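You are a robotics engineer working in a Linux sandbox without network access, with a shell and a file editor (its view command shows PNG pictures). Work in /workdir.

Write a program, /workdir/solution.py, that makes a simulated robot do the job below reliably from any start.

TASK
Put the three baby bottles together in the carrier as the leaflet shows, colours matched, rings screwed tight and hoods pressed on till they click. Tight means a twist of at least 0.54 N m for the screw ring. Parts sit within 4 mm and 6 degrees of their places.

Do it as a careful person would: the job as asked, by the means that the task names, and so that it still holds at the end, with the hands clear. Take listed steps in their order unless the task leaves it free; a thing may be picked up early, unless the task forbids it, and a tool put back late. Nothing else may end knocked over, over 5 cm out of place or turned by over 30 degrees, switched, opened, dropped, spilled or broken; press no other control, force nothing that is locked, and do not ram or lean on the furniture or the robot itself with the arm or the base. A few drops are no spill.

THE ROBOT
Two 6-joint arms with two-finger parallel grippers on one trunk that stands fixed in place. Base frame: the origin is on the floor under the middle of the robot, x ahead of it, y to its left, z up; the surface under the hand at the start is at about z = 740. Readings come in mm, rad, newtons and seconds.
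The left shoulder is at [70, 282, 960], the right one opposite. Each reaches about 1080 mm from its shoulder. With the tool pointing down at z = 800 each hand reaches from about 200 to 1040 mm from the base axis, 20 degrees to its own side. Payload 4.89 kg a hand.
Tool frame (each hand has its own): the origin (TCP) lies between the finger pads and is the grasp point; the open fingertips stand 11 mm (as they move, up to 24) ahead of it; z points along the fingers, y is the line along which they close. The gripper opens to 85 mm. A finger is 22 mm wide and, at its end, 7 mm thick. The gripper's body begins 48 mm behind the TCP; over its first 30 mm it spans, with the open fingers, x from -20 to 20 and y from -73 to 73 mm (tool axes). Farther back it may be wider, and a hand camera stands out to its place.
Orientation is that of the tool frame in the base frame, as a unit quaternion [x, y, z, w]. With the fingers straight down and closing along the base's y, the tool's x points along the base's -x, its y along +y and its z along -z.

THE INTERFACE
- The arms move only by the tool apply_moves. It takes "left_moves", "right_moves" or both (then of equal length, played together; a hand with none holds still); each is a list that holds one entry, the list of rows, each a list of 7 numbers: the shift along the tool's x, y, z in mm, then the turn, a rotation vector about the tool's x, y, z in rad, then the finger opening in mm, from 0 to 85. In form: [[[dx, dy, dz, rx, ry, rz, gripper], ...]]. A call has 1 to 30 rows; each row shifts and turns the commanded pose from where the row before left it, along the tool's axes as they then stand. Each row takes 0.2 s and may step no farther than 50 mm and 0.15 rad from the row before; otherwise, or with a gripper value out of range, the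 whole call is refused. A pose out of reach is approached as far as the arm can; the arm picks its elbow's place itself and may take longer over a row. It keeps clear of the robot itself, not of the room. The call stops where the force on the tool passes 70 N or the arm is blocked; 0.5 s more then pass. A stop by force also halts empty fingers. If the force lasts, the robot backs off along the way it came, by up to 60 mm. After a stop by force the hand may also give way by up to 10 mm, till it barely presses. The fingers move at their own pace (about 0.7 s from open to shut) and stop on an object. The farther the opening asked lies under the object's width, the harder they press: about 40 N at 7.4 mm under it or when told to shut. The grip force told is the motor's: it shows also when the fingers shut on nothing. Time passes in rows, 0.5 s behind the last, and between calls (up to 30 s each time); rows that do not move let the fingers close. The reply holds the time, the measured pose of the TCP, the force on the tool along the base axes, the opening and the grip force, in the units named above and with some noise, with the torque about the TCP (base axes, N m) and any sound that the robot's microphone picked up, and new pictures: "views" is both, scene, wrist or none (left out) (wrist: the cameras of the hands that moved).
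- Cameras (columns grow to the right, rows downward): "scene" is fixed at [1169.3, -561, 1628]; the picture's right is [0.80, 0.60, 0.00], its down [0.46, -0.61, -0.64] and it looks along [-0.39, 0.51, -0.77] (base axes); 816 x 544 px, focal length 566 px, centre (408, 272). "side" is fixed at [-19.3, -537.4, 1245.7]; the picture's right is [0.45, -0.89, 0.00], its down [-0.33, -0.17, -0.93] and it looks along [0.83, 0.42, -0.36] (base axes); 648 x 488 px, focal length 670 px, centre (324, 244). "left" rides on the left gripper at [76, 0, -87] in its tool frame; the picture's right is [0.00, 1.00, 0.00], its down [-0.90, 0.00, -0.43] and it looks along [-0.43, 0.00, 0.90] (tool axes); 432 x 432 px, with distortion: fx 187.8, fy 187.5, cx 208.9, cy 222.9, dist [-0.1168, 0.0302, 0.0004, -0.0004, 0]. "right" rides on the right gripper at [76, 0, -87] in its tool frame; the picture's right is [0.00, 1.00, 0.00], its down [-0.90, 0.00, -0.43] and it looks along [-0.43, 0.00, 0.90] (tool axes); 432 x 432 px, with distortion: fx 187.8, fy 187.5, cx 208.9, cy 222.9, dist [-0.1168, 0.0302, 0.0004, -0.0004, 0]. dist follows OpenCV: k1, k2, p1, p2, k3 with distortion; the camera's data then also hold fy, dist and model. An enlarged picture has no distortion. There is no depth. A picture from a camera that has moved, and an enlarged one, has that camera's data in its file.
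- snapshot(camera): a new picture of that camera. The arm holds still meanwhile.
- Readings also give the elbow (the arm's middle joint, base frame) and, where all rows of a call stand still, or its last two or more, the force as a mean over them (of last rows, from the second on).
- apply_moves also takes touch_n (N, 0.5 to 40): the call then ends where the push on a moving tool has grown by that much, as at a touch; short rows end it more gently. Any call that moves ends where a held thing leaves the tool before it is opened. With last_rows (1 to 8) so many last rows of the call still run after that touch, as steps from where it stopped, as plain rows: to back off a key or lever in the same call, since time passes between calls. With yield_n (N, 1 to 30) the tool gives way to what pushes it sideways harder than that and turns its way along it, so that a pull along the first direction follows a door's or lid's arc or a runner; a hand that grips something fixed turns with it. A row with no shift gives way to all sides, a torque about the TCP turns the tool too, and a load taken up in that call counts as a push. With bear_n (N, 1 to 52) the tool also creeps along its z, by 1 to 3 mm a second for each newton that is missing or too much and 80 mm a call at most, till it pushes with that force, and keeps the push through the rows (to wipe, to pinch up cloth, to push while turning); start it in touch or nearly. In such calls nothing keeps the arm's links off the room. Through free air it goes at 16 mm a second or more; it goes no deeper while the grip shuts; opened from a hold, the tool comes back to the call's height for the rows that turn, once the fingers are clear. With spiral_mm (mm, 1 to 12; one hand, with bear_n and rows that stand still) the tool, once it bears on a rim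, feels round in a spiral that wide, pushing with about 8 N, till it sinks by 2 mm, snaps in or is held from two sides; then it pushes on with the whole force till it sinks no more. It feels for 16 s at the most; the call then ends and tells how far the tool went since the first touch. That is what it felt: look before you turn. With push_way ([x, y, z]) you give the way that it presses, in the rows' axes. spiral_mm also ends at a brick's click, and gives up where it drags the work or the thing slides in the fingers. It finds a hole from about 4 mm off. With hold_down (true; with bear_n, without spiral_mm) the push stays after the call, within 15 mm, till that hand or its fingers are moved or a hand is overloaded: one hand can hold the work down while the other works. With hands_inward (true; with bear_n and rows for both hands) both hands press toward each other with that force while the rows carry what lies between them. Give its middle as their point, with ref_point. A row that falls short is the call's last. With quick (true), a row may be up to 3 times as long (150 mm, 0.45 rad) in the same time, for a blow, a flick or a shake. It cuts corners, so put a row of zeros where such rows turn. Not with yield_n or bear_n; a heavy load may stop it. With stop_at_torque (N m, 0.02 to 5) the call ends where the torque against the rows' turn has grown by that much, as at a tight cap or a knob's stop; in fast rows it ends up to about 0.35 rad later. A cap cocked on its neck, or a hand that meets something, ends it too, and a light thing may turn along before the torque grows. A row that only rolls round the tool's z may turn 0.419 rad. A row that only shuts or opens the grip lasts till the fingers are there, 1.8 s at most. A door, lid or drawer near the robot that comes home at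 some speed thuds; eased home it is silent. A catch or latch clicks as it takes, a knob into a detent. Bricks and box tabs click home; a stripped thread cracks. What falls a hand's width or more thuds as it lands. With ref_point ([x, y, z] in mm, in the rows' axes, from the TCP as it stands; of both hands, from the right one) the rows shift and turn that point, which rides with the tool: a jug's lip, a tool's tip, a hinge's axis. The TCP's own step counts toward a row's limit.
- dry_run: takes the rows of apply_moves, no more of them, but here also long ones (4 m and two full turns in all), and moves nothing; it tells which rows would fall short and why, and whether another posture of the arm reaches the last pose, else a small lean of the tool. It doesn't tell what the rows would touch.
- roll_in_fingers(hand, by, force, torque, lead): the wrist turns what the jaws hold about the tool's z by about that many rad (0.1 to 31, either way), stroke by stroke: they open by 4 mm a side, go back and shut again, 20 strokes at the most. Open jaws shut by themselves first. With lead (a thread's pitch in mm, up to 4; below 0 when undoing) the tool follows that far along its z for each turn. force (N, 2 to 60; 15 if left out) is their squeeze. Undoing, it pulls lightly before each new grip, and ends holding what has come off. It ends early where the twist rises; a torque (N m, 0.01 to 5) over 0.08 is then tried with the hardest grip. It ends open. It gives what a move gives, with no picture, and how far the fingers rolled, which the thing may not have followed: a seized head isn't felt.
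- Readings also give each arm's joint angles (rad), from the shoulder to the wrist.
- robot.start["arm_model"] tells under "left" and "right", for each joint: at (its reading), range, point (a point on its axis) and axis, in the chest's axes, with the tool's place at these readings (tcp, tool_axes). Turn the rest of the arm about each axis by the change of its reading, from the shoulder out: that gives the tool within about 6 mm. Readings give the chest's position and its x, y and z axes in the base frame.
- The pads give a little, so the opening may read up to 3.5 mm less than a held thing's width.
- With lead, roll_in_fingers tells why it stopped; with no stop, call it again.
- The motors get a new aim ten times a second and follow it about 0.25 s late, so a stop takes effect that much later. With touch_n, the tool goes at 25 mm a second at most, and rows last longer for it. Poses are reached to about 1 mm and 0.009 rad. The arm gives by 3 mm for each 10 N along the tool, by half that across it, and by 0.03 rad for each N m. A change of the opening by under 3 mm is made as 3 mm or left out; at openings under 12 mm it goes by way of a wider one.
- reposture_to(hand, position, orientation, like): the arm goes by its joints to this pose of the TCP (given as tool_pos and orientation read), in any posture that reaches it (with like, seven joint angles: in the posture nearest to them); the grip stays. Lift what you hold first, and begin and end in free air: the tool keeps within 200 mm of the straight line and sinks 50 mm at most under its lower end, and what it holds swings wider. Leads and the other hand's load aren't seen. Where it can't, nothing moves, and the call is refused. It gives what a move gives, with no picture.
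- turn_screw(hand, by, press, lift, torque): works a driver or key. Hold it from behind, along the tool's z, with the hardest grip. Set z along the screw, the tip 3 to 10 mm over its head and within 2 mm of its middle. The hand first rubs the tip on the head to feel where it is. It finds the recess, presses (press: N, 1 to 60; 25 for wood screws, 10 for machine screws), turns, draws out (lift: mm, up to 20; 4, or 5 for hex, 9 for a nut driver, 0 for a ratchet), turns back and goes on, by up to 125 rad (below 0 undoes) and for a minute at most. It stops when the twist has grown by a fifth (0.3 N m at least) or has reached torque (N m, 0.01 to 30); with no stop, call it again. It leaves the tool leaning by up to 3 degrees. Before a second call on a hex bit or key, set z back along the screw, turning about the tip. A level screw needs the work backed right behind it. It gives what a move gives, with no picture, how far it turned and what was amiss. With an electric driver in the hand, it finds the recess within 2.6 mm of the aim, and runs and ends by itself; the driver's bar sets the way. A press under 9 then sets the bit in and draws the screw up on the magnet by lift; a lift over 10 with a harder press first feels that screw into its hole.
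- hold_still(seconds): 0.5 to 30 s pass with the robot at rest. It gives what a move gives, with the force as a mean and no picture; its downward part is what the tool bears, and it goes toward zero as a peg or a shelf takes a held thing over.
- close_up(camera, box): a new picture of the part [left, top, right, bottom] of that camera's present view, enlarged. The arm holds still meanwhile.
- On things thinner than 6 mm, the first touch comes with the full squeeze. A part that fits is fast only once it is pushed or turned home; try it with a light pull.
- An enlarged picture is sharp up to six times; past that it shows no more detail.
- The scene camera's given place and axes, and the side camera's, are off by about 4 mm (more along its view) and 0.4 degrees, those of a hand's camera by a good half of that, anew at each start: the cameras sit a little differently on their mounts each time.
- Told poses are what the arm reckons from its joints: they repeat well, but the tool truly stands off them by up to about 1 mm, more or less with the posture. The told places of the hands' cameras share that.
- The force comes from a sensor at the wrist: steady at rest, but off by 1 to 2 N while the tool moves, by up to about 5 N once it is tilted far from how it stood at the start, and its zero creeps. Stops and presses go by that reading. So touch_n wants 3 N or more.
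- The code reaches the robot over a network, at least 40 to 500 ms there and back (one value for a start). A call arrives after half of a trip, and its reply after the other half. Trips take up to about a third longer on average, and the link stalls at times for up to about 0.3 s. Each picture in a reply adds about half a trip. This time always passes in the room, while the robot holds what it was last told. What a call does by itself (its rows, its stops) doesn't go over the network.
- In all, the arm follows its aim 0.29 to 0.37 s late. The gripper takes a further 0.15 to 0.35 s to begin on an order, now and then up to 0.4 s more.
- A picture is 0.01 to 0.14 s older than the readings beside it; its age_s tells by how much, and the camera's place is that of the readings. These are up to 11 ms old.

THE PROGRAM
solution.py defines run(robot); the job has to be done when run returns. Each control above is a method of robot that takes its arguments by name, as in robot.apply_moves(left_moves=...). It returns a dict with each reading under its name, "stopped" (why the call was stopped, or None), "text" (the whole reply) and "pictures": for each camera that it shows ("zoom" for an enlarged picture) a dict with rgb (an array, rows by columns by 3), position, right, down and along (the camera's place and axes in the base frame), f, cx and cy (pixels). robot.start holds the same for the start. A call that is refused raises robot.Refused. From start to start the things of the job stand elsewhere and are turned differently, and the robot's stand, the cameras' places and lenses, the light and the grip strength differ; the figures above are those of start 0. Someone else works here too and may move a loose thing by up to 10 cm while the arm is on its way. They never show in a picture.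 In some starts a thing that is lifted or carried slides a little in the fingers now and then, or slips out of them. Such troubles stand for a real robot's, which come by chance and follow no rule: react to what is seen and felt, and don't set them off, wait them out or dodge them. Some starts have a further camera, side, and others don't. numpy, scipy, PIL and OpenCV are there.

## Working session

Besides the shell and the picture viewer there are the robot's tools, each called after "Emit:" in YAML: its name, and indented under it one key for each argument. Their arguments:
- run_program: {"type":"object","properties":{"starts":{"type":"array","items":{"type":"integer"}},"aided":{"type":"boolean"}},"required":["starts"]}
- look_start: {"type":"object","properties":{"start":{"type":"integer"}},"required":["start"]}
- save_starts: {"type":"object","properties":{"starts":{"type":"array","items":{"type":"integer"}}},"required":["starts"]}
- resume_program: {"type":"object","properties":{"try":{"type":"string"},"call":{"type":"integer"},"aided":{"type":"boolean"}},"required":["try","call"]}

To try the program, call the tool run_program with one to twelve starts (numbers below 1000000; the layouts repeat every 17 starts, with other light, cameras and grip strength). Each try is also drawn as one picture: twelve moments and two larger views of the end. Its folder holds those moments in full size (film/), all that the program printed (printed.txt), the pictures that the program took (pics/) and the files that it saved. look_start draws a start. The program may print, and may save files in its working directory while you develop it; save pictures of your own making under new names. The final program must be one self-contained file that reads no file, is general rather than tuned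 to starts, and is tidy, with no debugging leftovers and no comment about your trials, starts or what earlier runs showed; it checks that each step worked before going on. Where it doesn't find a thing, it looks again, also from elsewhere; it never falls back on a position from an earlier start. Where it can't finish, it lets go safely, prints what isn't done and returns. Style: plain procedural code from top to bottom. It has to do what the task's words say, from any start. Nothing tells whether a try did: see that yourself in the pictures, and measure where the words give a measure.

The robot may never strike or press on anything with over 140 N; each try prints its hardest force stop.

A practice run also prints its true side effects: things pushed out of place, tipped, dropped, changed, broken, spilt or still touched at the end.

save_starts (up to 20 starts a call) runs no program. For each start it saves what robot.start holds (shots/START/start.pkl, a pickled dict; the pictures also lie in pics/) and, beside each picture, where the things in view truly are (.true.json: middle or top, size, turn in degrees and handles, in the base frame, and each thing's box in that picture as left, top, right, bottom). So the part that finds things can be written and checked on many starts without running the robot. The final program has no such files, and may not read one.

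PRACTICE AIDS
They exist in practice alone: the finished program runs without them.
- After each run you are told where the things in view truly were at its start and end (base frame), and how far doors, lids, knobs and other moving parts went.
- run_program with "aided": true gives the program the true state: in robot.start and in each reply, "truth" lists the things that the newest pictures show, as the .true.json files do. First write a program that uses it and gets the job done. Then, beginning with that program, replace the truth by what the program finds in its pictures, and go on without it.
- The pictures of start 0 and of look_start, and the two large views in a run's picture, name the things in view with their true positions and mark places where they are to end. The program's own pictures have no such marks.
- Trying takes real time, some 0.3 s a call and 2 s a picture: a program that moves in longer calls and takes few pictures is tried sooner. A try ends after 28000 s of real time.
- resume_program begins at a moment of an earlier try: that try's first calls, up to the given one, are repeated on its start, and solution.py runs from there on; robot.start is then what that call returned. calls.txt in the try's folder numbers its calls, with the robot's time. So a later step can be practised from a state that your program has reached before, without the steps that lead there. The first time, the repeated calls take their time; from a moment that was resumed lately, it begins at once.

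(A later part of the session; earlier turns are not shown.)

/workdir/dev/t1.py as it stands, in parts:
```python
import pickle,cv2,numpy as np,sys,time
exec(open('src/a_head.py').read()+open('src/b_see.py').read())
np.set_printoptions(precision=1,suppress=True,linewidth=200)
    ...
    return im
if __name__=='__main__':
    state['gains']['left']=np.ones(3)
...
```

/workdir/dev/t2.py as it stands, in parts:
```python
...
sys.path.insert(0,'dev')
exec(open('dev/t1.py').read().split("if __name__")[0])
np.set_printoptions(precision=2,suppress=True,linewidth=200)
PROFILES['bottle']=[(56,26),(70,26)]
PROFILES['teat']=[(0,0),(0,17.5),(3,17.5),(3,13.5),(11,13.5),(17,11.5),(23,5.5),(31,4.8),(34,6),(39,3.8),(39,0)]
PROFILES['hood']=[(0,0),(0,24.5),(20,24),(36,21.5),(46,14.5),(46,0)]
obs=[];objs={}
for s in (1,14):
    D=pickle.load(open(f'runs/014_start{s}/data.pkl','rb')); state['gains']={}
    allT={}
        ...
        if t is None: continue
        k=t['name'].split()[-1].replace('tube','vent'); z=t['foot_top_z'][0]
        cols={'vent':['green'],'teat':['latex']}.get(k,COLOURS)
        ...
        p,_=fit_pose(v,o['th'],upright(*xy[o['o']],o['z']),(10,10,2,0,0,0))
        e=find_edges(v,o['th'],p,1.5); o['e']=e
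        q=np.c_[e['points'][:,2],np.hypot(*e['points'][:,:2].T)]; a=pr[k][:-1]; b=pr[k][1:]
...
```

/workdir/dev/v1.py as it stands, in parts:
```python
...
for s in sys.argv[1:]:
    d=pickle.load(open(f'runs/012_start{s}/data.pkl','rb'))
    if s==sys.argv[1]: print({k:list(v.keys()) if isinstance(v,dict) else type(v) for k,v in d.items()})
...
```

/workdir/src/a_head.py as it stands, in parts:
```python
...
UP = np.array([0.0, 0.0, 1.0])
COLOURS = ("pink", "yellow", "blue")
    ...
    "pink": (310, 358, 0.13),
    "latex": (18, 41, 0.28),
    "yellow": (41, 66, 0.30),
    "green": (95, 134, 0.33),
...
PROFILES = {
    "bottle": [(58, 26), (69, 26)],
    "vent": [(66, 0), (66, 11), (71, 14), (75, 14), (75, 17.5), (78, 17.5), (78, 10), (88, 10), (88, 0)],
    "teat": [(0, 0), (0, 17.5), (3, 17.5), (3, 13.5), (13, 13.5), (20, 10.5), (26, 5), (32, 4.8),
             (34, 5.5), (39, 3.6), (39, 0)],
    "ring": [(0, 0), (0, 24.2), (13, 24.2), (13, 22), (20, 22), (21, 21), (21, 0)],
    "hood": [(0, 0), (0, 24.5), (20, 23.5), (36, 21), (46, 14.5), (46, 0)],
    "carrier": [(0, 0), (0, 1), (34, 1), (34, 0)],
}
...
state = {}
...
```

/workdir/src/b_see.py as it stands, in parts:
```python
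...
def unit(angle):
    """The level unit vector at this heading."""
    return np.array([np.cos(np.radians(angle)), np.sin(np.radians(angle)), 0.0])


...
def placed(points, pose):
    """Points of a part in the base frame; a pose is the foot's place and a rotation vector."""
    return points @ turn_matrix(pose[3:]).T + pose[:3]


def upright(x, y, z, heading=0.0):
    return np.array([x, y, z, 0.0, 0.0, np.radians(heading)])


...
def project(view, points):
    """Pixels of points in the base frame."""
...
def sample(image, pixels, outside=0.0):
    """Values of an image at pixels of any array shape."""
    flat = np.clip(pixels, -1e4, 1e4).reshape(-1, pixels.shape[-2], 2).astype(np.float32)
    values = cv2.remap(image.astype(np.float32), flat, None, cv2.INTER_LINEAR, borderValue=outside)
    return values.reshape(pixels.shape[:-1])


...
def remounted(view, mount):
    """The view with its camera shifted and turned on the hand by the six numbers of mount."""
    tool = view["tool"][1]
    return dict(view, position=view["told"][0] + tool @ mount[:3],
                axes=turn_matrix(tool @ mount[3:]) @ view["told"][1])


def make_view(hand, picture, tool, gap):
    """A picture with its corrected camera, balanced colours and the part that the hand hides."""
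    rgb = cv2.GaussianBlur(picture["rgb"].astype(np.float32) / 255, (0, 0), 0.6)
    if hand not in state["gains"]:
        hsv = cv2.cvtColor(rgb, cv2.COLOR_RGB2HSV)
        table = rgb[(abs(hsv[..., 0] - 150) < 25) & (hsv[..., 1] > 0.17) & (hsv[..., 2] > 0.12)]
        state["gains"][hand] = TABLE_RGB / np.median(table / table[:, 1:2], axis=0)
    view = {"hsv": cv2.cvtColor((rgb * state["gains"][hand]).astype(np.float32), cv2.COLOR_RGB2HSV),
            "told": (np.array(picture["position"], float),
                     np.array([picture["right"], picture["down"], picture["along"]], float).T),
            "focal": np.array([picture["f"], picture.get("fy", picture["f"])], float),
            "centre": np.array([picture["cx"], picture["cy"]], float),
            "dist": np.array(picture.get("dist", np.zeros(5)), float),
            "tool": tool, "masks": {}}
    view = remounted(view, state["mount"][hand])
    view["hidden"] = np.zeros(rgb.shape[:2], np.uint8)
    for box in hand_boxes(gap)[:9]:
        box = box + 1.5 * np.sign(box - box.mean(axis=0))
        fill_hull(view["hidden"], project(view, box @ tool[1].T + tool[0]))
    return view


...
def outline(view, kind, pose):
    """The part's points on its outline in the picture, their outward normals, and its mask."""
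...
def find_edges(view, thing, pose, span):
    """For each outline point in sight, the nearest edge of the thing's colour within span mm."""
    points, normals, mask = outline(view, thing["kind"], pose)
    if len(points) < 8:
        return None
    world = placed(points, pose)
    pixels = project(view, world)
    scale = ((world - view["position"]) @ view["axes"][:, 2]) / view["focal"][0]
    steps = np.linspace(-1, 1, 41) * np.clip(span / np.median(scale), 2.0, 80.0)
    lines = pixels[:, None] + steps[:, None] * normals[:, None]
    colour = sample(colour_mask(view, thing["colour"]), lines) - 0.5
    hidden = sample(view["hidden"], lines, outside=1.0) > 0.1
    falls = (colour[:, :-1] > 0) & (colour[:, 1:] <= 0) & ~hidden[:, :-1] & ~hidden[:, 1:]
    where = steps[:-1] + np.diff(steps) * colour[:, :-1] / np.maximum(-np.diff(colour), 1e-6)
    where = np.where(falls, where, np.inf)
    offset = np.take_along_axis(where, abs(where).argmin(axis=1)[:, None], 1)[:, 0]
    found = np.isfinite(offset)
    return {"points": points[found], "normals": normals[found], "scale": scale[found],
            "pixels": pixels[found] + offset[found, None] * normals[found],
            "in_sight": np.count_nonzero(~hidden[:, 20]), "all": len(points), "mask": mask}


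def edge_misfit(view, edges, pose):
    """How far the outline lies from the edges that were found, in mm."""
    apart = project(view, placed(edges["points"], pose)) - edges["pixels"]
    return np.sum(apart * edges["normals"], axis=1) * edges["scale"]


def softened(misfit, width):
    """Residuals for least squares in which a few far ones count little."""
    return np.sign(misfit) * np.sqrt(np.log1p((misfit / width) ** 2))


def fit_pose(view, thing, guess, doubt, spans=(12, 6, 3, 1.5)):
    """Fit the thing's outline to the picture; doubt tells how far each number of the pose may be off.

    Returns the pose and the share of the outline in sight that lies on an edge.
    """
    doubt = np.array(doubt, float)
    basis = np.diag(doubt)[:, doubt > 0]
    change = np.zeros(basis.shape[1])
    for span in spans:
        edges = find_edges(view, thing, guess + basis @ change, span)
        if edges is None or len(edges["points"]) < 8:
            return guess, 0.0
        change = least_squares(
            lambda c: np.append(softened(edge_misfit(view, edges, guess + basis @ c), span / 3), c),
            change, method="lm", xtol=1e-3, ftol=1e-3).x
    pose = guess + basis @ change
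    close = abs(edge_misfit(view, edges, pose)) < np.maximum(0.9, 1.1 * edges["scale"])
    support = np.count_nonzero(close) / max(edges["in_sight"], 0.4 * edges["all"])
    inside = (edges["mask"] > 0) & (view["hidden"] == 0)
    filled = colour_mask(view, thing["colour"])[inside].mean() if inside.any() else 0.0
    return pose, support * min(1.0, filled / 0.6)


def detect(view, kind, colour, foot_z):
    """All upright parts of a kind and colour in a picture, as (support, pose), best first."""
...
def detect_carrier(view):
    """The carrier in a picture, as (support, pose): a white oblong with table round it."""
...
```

View /workdir/dev/a.png

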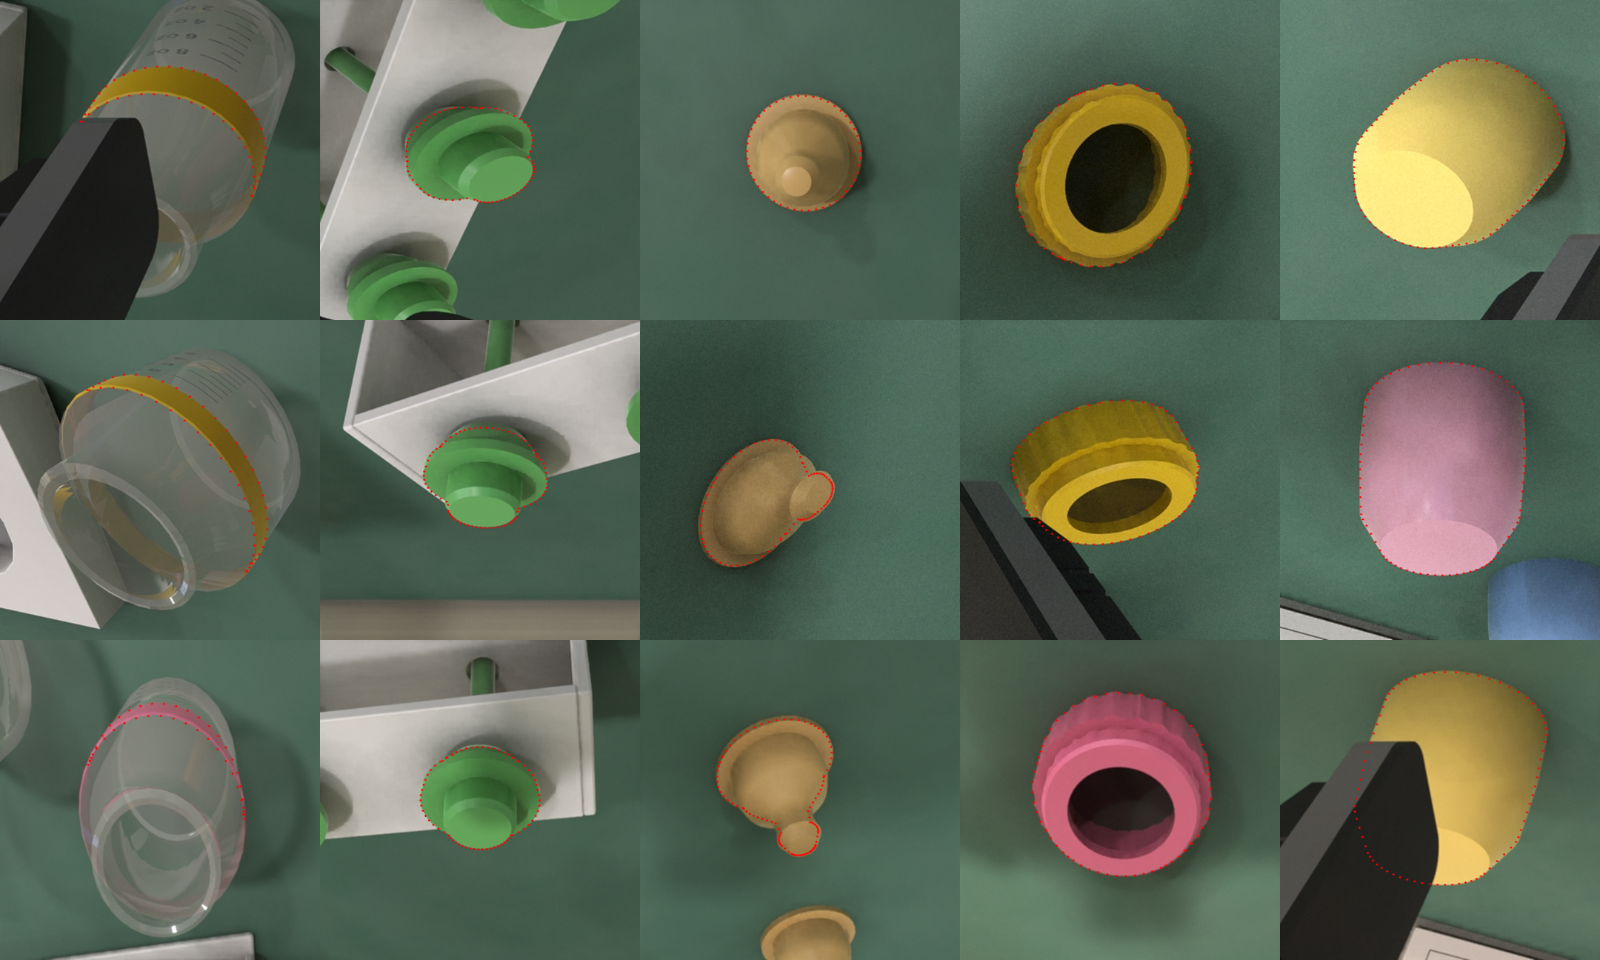

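```bash
cd /workdir; python3 - <<'E'
s=open('src/b_see.py').read()
s=s.replace('''    found = np.isfinite(offset)
    return {"points": points[found], "normals": normals[found], "scale": scale[found],
            "pixels": pixels[found] + offset[found, None] * normals[found],
''','''    found = np.isfinite(offset)
    if np.count_nonzero(found) < 8:
        return None
    normals, pixels = normals[found], pixels[found] + offset[found, None] * normals[found]
    fine = np.linspace(-1, 1, 13) * np.clip(0.9 / np.median(scale), 1.5, 4.0)
    slope = np.diff(sample(view["rgb"], pixels[:, None] + fine[:, None] * normals[:, None]), axis=1)
    weight = np.sum(slope ** 2, axis=2) ** 1.5 + 1e-12
    pixels = pixels + normals * (weight @ (fine[1:] + fine[:-1]) / 2 / weight.sum(axis=1))[:, None]
    return {"points": points[found], "normals": normals, "scale": scale[found], "pixels": pixels,
''')
s=s.replace('''        if edges is None or len(edges["points"]) < 8:''','''        if edges is None:''')
s=s.replace('''    return values.reshape(pixels.shape[:-1])''','''    return values.reshape(pixels.shape[:-1] + image.shape[2:])''')
s=s.replace('''    view = {"hsv": cv2.cvtColor((rgb * state["gains"][hand]).astype(np.float32), cv2.COLOR_RGB2HSV),
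''','''    rgb = (rgb * state["gains"][hand]).astype(np.float32)
    view = {"rgb": rgb, "hsv": cv2.cvtColor(rgb, cv2.COLOR_RGB2HSV),
''')
open('src/b_see.py','w').write(s)
s=open('dev/t2.py').read()
s=s.replace("PROFILES['teat']=[(0,0),(0,17.5),(3,17.5),(3,13.5),(11,13.5),(17,11.5),(23,5.5),(31,4.8),(34,6),(39,3.8),(39,0)]","PROFILES['teat']=[(0,0),(0,17.5),(2.5,17.5),(2.5,14),(14,13.8),(21,11),(26,5.5),(32,5),(34,6),(39,3.8),(39,0)]")
s=s.replace("[(0,0),(0,24.5),(20,24),(36,21.5),(46,14.5),(46,0)]","[(0,0),(0,24.5),(20,24),(35,22.5),(45.5,16),(45.5,0)]")
s=s.replace("find_edges(v,o['th'],p,1.5)","find_edges(v,o['th'],p,[3,2,1.5,1.5][it])")
open('dev/t2.py','w').write(s)
E
time python3 dev/t2.py; python3 -c "
import cv2;i=cv2.imread('dev/a.png');cv2.imwrite('dev/a.png',i[:,320:960])"
```

```text
low 1 vent green 0.0
low 1 vent green 0.0
low 1 teat latex 0.0
low 1 vent green 0.0
low 1 teat latex 0.22
low 14 vent green 0.43
low 14 vent green 0.0
low 14 vent green 0.47
low 14 teat latex 0.49
low 14 teat latex 0.5
low 14 vent green 0.0
low 14 hood pink 0.0
0 0.19668642276968526
1 0.12047380302410307
2 0.10348666007322575
3 0.10104464674739509
[[-0.88  0.33 -0.67  0.03  0.15  0.07]
 [ 1.38 -0.49 -2.74 -0.26  0.11  0.  ]
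 [ 1.52  0.12 -4.75 -0.18 -0.15 -0.09]
 [-3.18 -0.88  1.61 -0.14 -0.24  0.01]]
bottle [(55.8, 26.5), (69.3, 26.2)] 0.10093155020367969
vent [(67.6, 0.0), (67.6, 12.9), (70.6, 14.8), (75.0, 14.0), (73.6, 17.1), (77.3, 17.5), (78.2, 11.2), (87.1, 9.3), (87.1, 0.0)] 0.07954353123007707
teat [(0.0, 0.0), (0.0, 16.1), (1.6, 17.6), (2.5, 13.8), (14.1, 12.6), (20.5, 10.2), (25.6, 4.8), (32.0, 5.2), (32.9, 6.0), (37.2, 4.1), (37.2, 0.0)] 0.0790394054452073
ring [(0.0, 0.0), (0.0, 24.7), (13.4, 24.7), (13.0, 21.9), (18.6, 22.1), (20.4, 21.0), (20.4, 0.0)] 0.17379064796255336
hood [(0.0, 0.0), (0.0, 24.5), (18.3, 24.3), (34.7, 22.5), (44.9, 16.1), (44.9, 0.0)] 0.08776576501573158
xy-truth [0.53 0.47] [ 0.   -0.34]
real	1m8.528s
user	1m5.691s
sys	0m1.140s
```

View /workdir/dev/a.png

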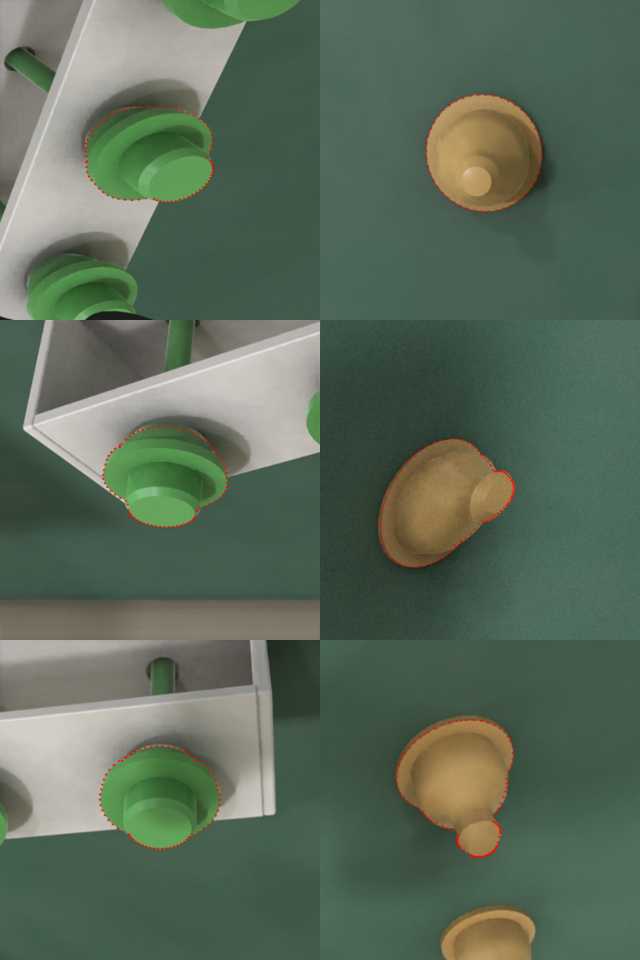

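```bash
cd /workdir; sed -i 's/"latex": (18, 41, 0.28)/"latex": (18, 62, 0.24)/; s/"yellow": (41, 66, 0.30)/"yellow": (40, 75, 0.30)/' src/a_head.py; time python3 dev/t2.py | grep -v ^low
```

```text
0 0.190042962616627
1 0.12099914806794886
2 0.10587498478640947
3 0.10385850177873061
[[-0.93  0.31 -0.82  0.03  0.15  0.08]
 [ 1.38 -0.51 -2.76 -0.26  0.11  0.  ]
 [ 1.49  0.09 -4.88 -0.18 -0.16 -0.09]
 [-3.17 -0.88  1.6  -0.14 -0.24  0.01]]
bottle [(55.9, 26.5), (69.4, 26.2)] 0.09977296214280668
vent [(67.7, 0.0), (67.7, 12.9), (70.5, 14.6), (75.0, 14.0), (73.8, 17.1), (77.5, 17.5), (78.2, 11.2), (87.2, 9.3), (87.2, 0.0)] 0.08776136513119191
teat [(0.0, 0.0), (0.0, 17.4), (1.8, 17.6), (2.8, 15.6), (14.8, 12.7), (18.6, 10.6), (24.2, 5.3), (31.6, 5.6), (33.2, 6.0), (37.3, 4.1), (37.3, 0.0)] 0.08762393152165894
ring [(0.0, 0.0), (0.0, 24.7), (13.4, 24.7), (13.0, 21.9), (18.6, 22.1), (20.4, 21.0), (20.4, 0.0)] 0.17307329850147163
hood [(0.0, 0.0), (0.0, 24.5), (18.2, 24.3), (34.7, 22.5), (44.9, 16.1), (44.9, 0.0)] 0.08875430338292468
xy-truth [0.53 0.47] [-0.01 -0.35]
real	1m4.585s
user	1m1.404s
sys	0m1.161s
```

```bash
cd /workdir; python3 - <<'E'
import re
s=open('src/a_head.py').read()
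a=s.index('    "bottle": [(58'); b=s.index('    "carrier": [(0, 0)')
s=s[:a]+'''    "bottle": [(56, 26.4), (69.5, 26.3)],
    "vent": [(67.5, 0), (67.5, 12.9), (70.5, 14.6), (74.3, 14.6), (74.3, 17.3), (77.5, 17.4), (77.5, 10.5),
             (86, 10.3), (87.2, 9.3), (87.2, 0)],
    "teat": [(0, 0), (0, 17.5), (2, 17.5), (2, 14.2), (14.5, 12.8), (19.5, 10.3), (25, 5), (31.8, 5.2),
             (33, 6), (37.3, 4.1), (37.3, 0)],
    "ring": [(0, 0), (0, 24.7), (13.3, 24.7), (13.3, 22), (19, 22), (20.4, 21), (20.4, 0)],
    "hood": [(0, 0), (0, 24.5), (18, 24.3), (34.7, 22.5), (45, 16.1), (45, 0)],
'''+s[b:]
open('src/a_head.py','w').write(s)
E
cat > dev/t3.py <<'E'
exec(open('dev/t1.py').read().split("if __name__")[0])
import glob
from collections import defaultdict
good=defaultdict(list);bad=[];faces=[];miss=defaultdict(lambda:[0,0]);hid=[]
def views():
    for s in(0,2,4,7,10,12):
        d=pickle.load(open(f'runs/012_start{s}/data.pkl','rb')); state['gains']={}
        T=sum((d[k]['truth'] for k in('L0','L1','R0','R1')),[])
        for k in('L0','L1','R0','R1','C0'): yield s,k,make_view('left' if k[0]=='L' else 'right',d[k],d[k]['pose'],85),T
    for s in(1,14):
        D=[d for d in pickle.load(open(f'runs/014_start{s}/data.pkl','rb')) if d['what'] is None]; state['gains']={}
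        T=sum((d['truth'] for d in D),[])
        for i,d in enumerate(D): yield s,i,make_view(d['hand'],d['picture'],d['tool'],85),T
t0=time.time()
for s,k,v,T in views():
    for kind,cols,z in(('bottle',COLOURS,740),('ring',COLOURS,740),('hood',COLOURS,740),('teat',['latex'],740),('vent',['green'],751)):
        P=np.array([t['centre'][:2] for t in T if t['name'].split()[-1].replace('tube','vent')==kind])
        for c in cols:
            for sup,p in detect(v,kind,c,z):
                e=np.linalg.norm(P-p[:2],axis=1).min()
                if e<15: good[kind].append((sup,e))
                elif sup>.45: bad.append((round(sup,2),s,k,kind,c,p[:2].round(),min(T,key=lambda t:np.linalg.norm(t['centre'][:2]-p[:2]))['name']))
    sup,p=detect_carrier(v); t=[t for t in T if 'carrier' in t['name']][0]; e=np.linalg.norm(p[:2]-t['centre'][:2])
    if e<15: good['carrier'].append((sup,e,abs(np.degrees(p[5])-t['yaw'])))
    elif sup>.3: bad.append((round(sup,2),s,k,'carrier',p[:2].round()))
    if k=='L1':
        X,Z=np.meshgrid(np.arange(-135,135,.5),np.arange(34,0,-.5)); faces.append(sample(v['rgb'],project(v,placed(np.dstack([X,0*X-42,Z]),p))))
    if (s,k)in((1,0),(14,7)): hid.append(v['rgb']+.25*v['hidden'][...,None]*[1,0,0])
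print(time.time()-t0)
np.set_printoptions(precision=2)
for k,g in good.items(): print(k,len(g),*np.percentile(g,[0,10,25,50,90,100],axis=0).T)
for b in sorted(bad,key=lambda b:-b[0])[:22]: print(b)
F=np.vstack(faces); F=np.pad(F,((0,432-len(F)),(0,0),(0,0)))
cv2.imwrite('dev/a.png',np.hstack([F]+hid)[:,:,::-1]*255)
E
python3 dev/t3.py
```

```text
29.101243019104004
bottle 86 [0.   0.57 0.64 0.71 0.88 0.96] [ 0.66  1.32  1.65  2.41  4.79 10.89]
teat 79 [0.17 0.86 0.92 0.96 1.   1.  ] [ 0.23  0.83  1.3   2.4   4.52 14.12]
vent 78 [0.65 0.82 0.87 0.9  0.95 1.  ] [ 0.07  0.96  1.34  2.49  6.19 14.69]
hood 95 [0.42 0.84 0.92 0.99 1.   1.02] [0.12 1.18 2.25 3.32 4.84 8.94]
carrier 32 [0.44 0.71 0.86 0.9  1.   1.  ] [ 0.72  1.84  2.57  3.09  4.92 13.74] [0.02 0.14 0.22 0.34 0.65 1.04]
ring 87 [0.   0.83 0.9  0.94 0.98 1.  ] [ 0.29  1.74  2.18  2.96  5.9  12.81]
(np.float64(1.0), 10, 'R1', 'hood', 'yellow', array([ 660., -180.]), 'screw ring')
(np.float64(0.91), 2, 'R1', 'hood', 'yellow', array([ 697., -236.]), 'screw ring')
(np.float64(0.9), 10, 'R1', 'ring', 'yellow', array([ 989., -473.]), 'bottle hood')
(np.float64(0.86), 4, 'L1', 'hood', 'yellow', array([ 681., -169.]), 'screw ring')
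(np.float64(0.85), 0, 'R1', 'ring', 'pink', array([ 806., -295.]), 'bottle hood')
(np.float64(0.83), 7, 'R1', 'ring', 'pink', array([ 803., -332.]), 'bottle hood')
(np.float64(0.83), 7, 'R1', 'ring', 'blue', array([ 890., -296.]), 'bottle hood')
(np.float64(0.82), 1, 11, 'hood', 'blue', array([ 745., -355.]), 'screw ring')
(np.float64(0.81), 12, 'R0', 'ring', 'pink', array([ 906., -357.]), 'bottle hood')
(np.float64(0.79), 4, 'R1', 'ring', 'blue', array([ 906., -277.]), 'bottle hood')
(np.float64(0.79), 4, 'R1', 'hood', 'yellow', array([ 681., -168.]), 'screw ring')
(np.float64(0.79), 7, 'R0', 'teat', 'latex', array([1180.,  -30.]), 'bottle carrier')
(np.float64(0.78), 0, 'R1', 'ring', 'blue', array([ 895., -275.]), 'bottle hood')
(np.float64(0.78), 4, 'R1', 'ring', 'pink', array([ 927., -357.]), 'bottle hood')
(np.float64(0.77), 0, 'R0', 'ring', 'pink', array([ 807., -284.]), 'bottle hood')
(np.float64(0.77), 7, 'R0', 'ring', 'blue', array([ 890., -285.]), 'bottle hood')
(np.float64(0.77), 12, 'R0', 'ring', 'pink', array([1184.,  -27.]), 'vent tube')
(np.float64(0.77), 12, 'R0', 'ring', 'yellow', array([ 878., -463.]), 'bottle hood')
(np.float64(0.77), 14, 3, 'vent', 'green', array([926., 227.]), 'vent tube')
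(np.float64(0.76), 0, 'R1', 'hood', 'yellow', array([ 717., -264.]), 'screw ring')
(np.float64(0.76), 4, 'R0', 'ring', 'pink', array([ 927., -346.]), 'bottle hood')
(np.float64(0.76), 7, 'R0', 'hood', 'blue', array([ 665., -360.]), 'screw ring')[ WARN:0@29.558] global loadsave.cpp:1063 imwrite_ Unsupported depth image for selected encoder is fallbacked to CV_8U.
```

View /workdir/dev/a.png

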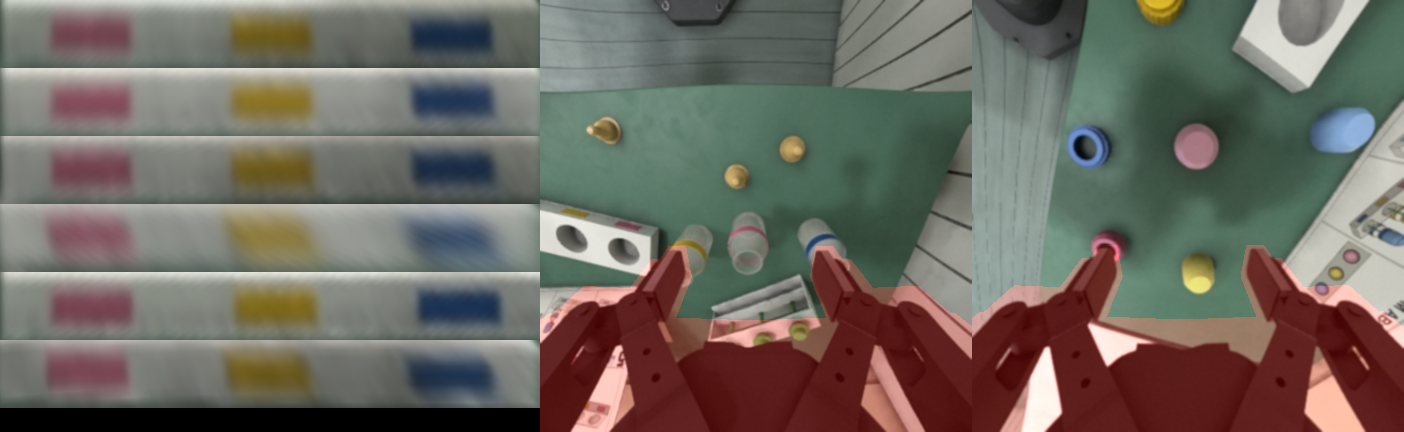

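```bash
cd /workdir; cat > dev/t4.py <<'E'
exec(open('dev/t1.py').read().split("if __name__")[0])
from collections import defaultdict
np.set_printoptions(precision=2)
S=defaultdict(list)
ref={(1,'left'):[-0.93,0.31,-0.82,0.03,0.15,0.08],(1,'right'):[1.38,-0.51,-2.76,-0.26,0.11,0],(14,'left'):[1.49,0.09,-4.88,-0.18,-0.16,-0.09],(14,'right'):[-3.17,-0.88,1.6,-0.14,-0.24,0.01]}
for s in(1,14):
    D=pickle.load(open(f'runs/014_start{s}/data.pkl','rb')); state['gains']={}; n=defaultdict(int); sights=defaultdict(list)
    for d in D:
        v=make_view(d['hand'],d['picture'],d['tool'],d['gap']); t=d['what']
        if t is None: n[d['hand']]+=1; continue
        k=t['name'].split()[-1].replace('tube','vent'); z=t['foot_top_z'][0]
        for kk in ('ring','hood','teat','bottle','vent'):
            r=[(fit_pose(v,dict(kind=kk,colour=c),upright(*t['centre'][:2],751 if kk=='vent' else 740),(20,20,2,0,0,0)),c) for c in {'vent':['green'],'teat':['latex']}.get(kk,COLOURS)]
            (p,sup),c=max(r,key=lambda a:a[0][1])
            if sup>.3:
                m=outline(v,kk,p)[2]; V=v['hsv'][...,2]
                ctr=np.median(sample(V,project(v,placed(np.array([6*unit(a)+UP*PROFILES[kk][-1][0] for a in range(0,360,40)]),p))))
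                S[k,kk].append((sup,ctr/np.percentile(V[m>0],80)))
            if k==kk and sup>.7 and k!='vent': sights[d['hand']].append((n[d['hand']],v,tuple(t['centre']),find_edges(v,dict(kind=k,colour=c),p,1.5),k))
    for h in('left','right'):
        for N,kinds,per in((3,'ring hood teat bottle',9),(3,'ring hood teat',9),(3,'ring teat',9),(2,'ring hood teat bottle',9)):
            G=[g for g in sights[h] if g[0]<=N and g[4] in kinds]; keys=sorted({g[2] for g in G})
            def res(x):
                m=x[:6]*[2.5,2.5,2.5,.004,.004,.004]
                return np.append(softened(np.concatenate([edge_misfit(remounted(g[1],m),g[3],upright(*(x[6:].reshape(-1,2)[keys.index(g[2])]+g[2][:2]),740)) for g in G]),.6),x[:6])
            x=np.zeros(6+2*len(keys)); t0=time.time()
            x=least_squares(res,x,method='lm').x
            print(s,h,N,kinds,len(G),x[:6]*[2.5,2.5,2.5,.229,.229,.229]-ref[s,h],round(time.time()-t0,1))
for k,g in sorted(S.items()): print(k,len(g),*np.percentile(g,[0,10,50,90,100],axis=0).T)
E
python3 dev/t4.py
```

```text
1 left 3 ring hood teat bottle 16 [-0.06  0.02  0.18  0.02  0.01 -0.09] 0.1
1 left 3 ring hood teat 7 [ 0.68 -0.27 -0.01 -0.04 -0.11 -0.09] 0.0
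1 left 3 ring teat 7 [ 0.68 -0.27 -0.01 -0.04 -0.11 -0.09] 0.0
1 left 2 ring hood teat bottle 11 [-0.03 -0.38  0.4  -0.03  0.01 -0.08] 0.1
1 right 3 ring hood teat bottle 18 [ 0.07  0.27 -0.19  0.06  0.    0.01] 0.3
1 right 3 ring hood teat 18 [ 0.07  0.27 -0.19  0.06  0.    0.01] 0.3
1 right 3 ring teat 9 [ 0.14  0.4  -0.5   0.1   0.01  0.01] 0.1
1 right 2 ring hood teat bottle 12 [-0.08  0.43 -0.28  0.08  0.03  0.01] 0.2
14 left 3 ring hood teat bottle 18 [ 0.02  0.17  0.37 -0.   -0.01  0.07] 0.2
14 left 3 ring hood teat 9 [ 0.31  0.39  0.09  0.04 -0.04  0.08] 0.1
14 left 3 ring teat 9 [ 0.31  0.39  0.09  0.04 -0.04  0.08] 0.1
14 left 2 ring hood teat bottle 12 [-0.16  0.25  0.53  0.01 -0.    0.08] 0.1
14 right 3 ring hood teat bottle 16 [ 0.13  0.16  0.06  0.03 -0.03 -0.01] 0.3
14 right 3 ring hood teat 16 [ 0.13  0.16  0.06  0.03 -0.03 -0.01] 0.3
14 right 3 ring teat 8 [ 0.53  0.27 -0.42  0.05 -0.09 -0.  ] 0.1
14 right 2 ring hood teat bottle 10 [-0.44  0.44 -0.07  0.08  0.09 -0.  ] 0.2
('bottle', 'bottle') 35 [0.86 0.97 1.   1.   1.  ] [0.58 0.68 0.8  1.11 1.41]
('hood', 'hood') 29 [0.75 0.86 0.97 1.   1.  ] [0.2  0.77 1.   1.05 1.13]
('hood', 'ring') 29 [0.41 0.44 0.57 0.66 0.98] [0.29 0.91 0.99 1.03 1.11]
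('hood', 'teat') 1 [0.4 0.4 0.4 0.4 0.4] [0.28 0.28 0.28 0.28 0.28]
('ring', 'hood') 31 [0.45 0.46 0.53 0.71 0.8 ] [0.   0.1  0.44 0.7  0.81]
('ring', 'ring') 31 [0.93 0.96 1.   1.   1.  ] [0.09 0.1  0.18 0.3  0.44]
('ring', 'teat') 4 [0.31 0.31 0.33 0.37 0.38] [0.14 0.26 0.56 0.76 0.83]
('teat', 'teat') 29 [0.96 0.98 1.   1.   1.  ] [0.42 0.53 0.68 0.84 0.87]
('vent', 'vent') 17 [0.4  0.65 0.99 1.   1.  ] [0.78 1.   1.01 1.06 1.1 ]
```

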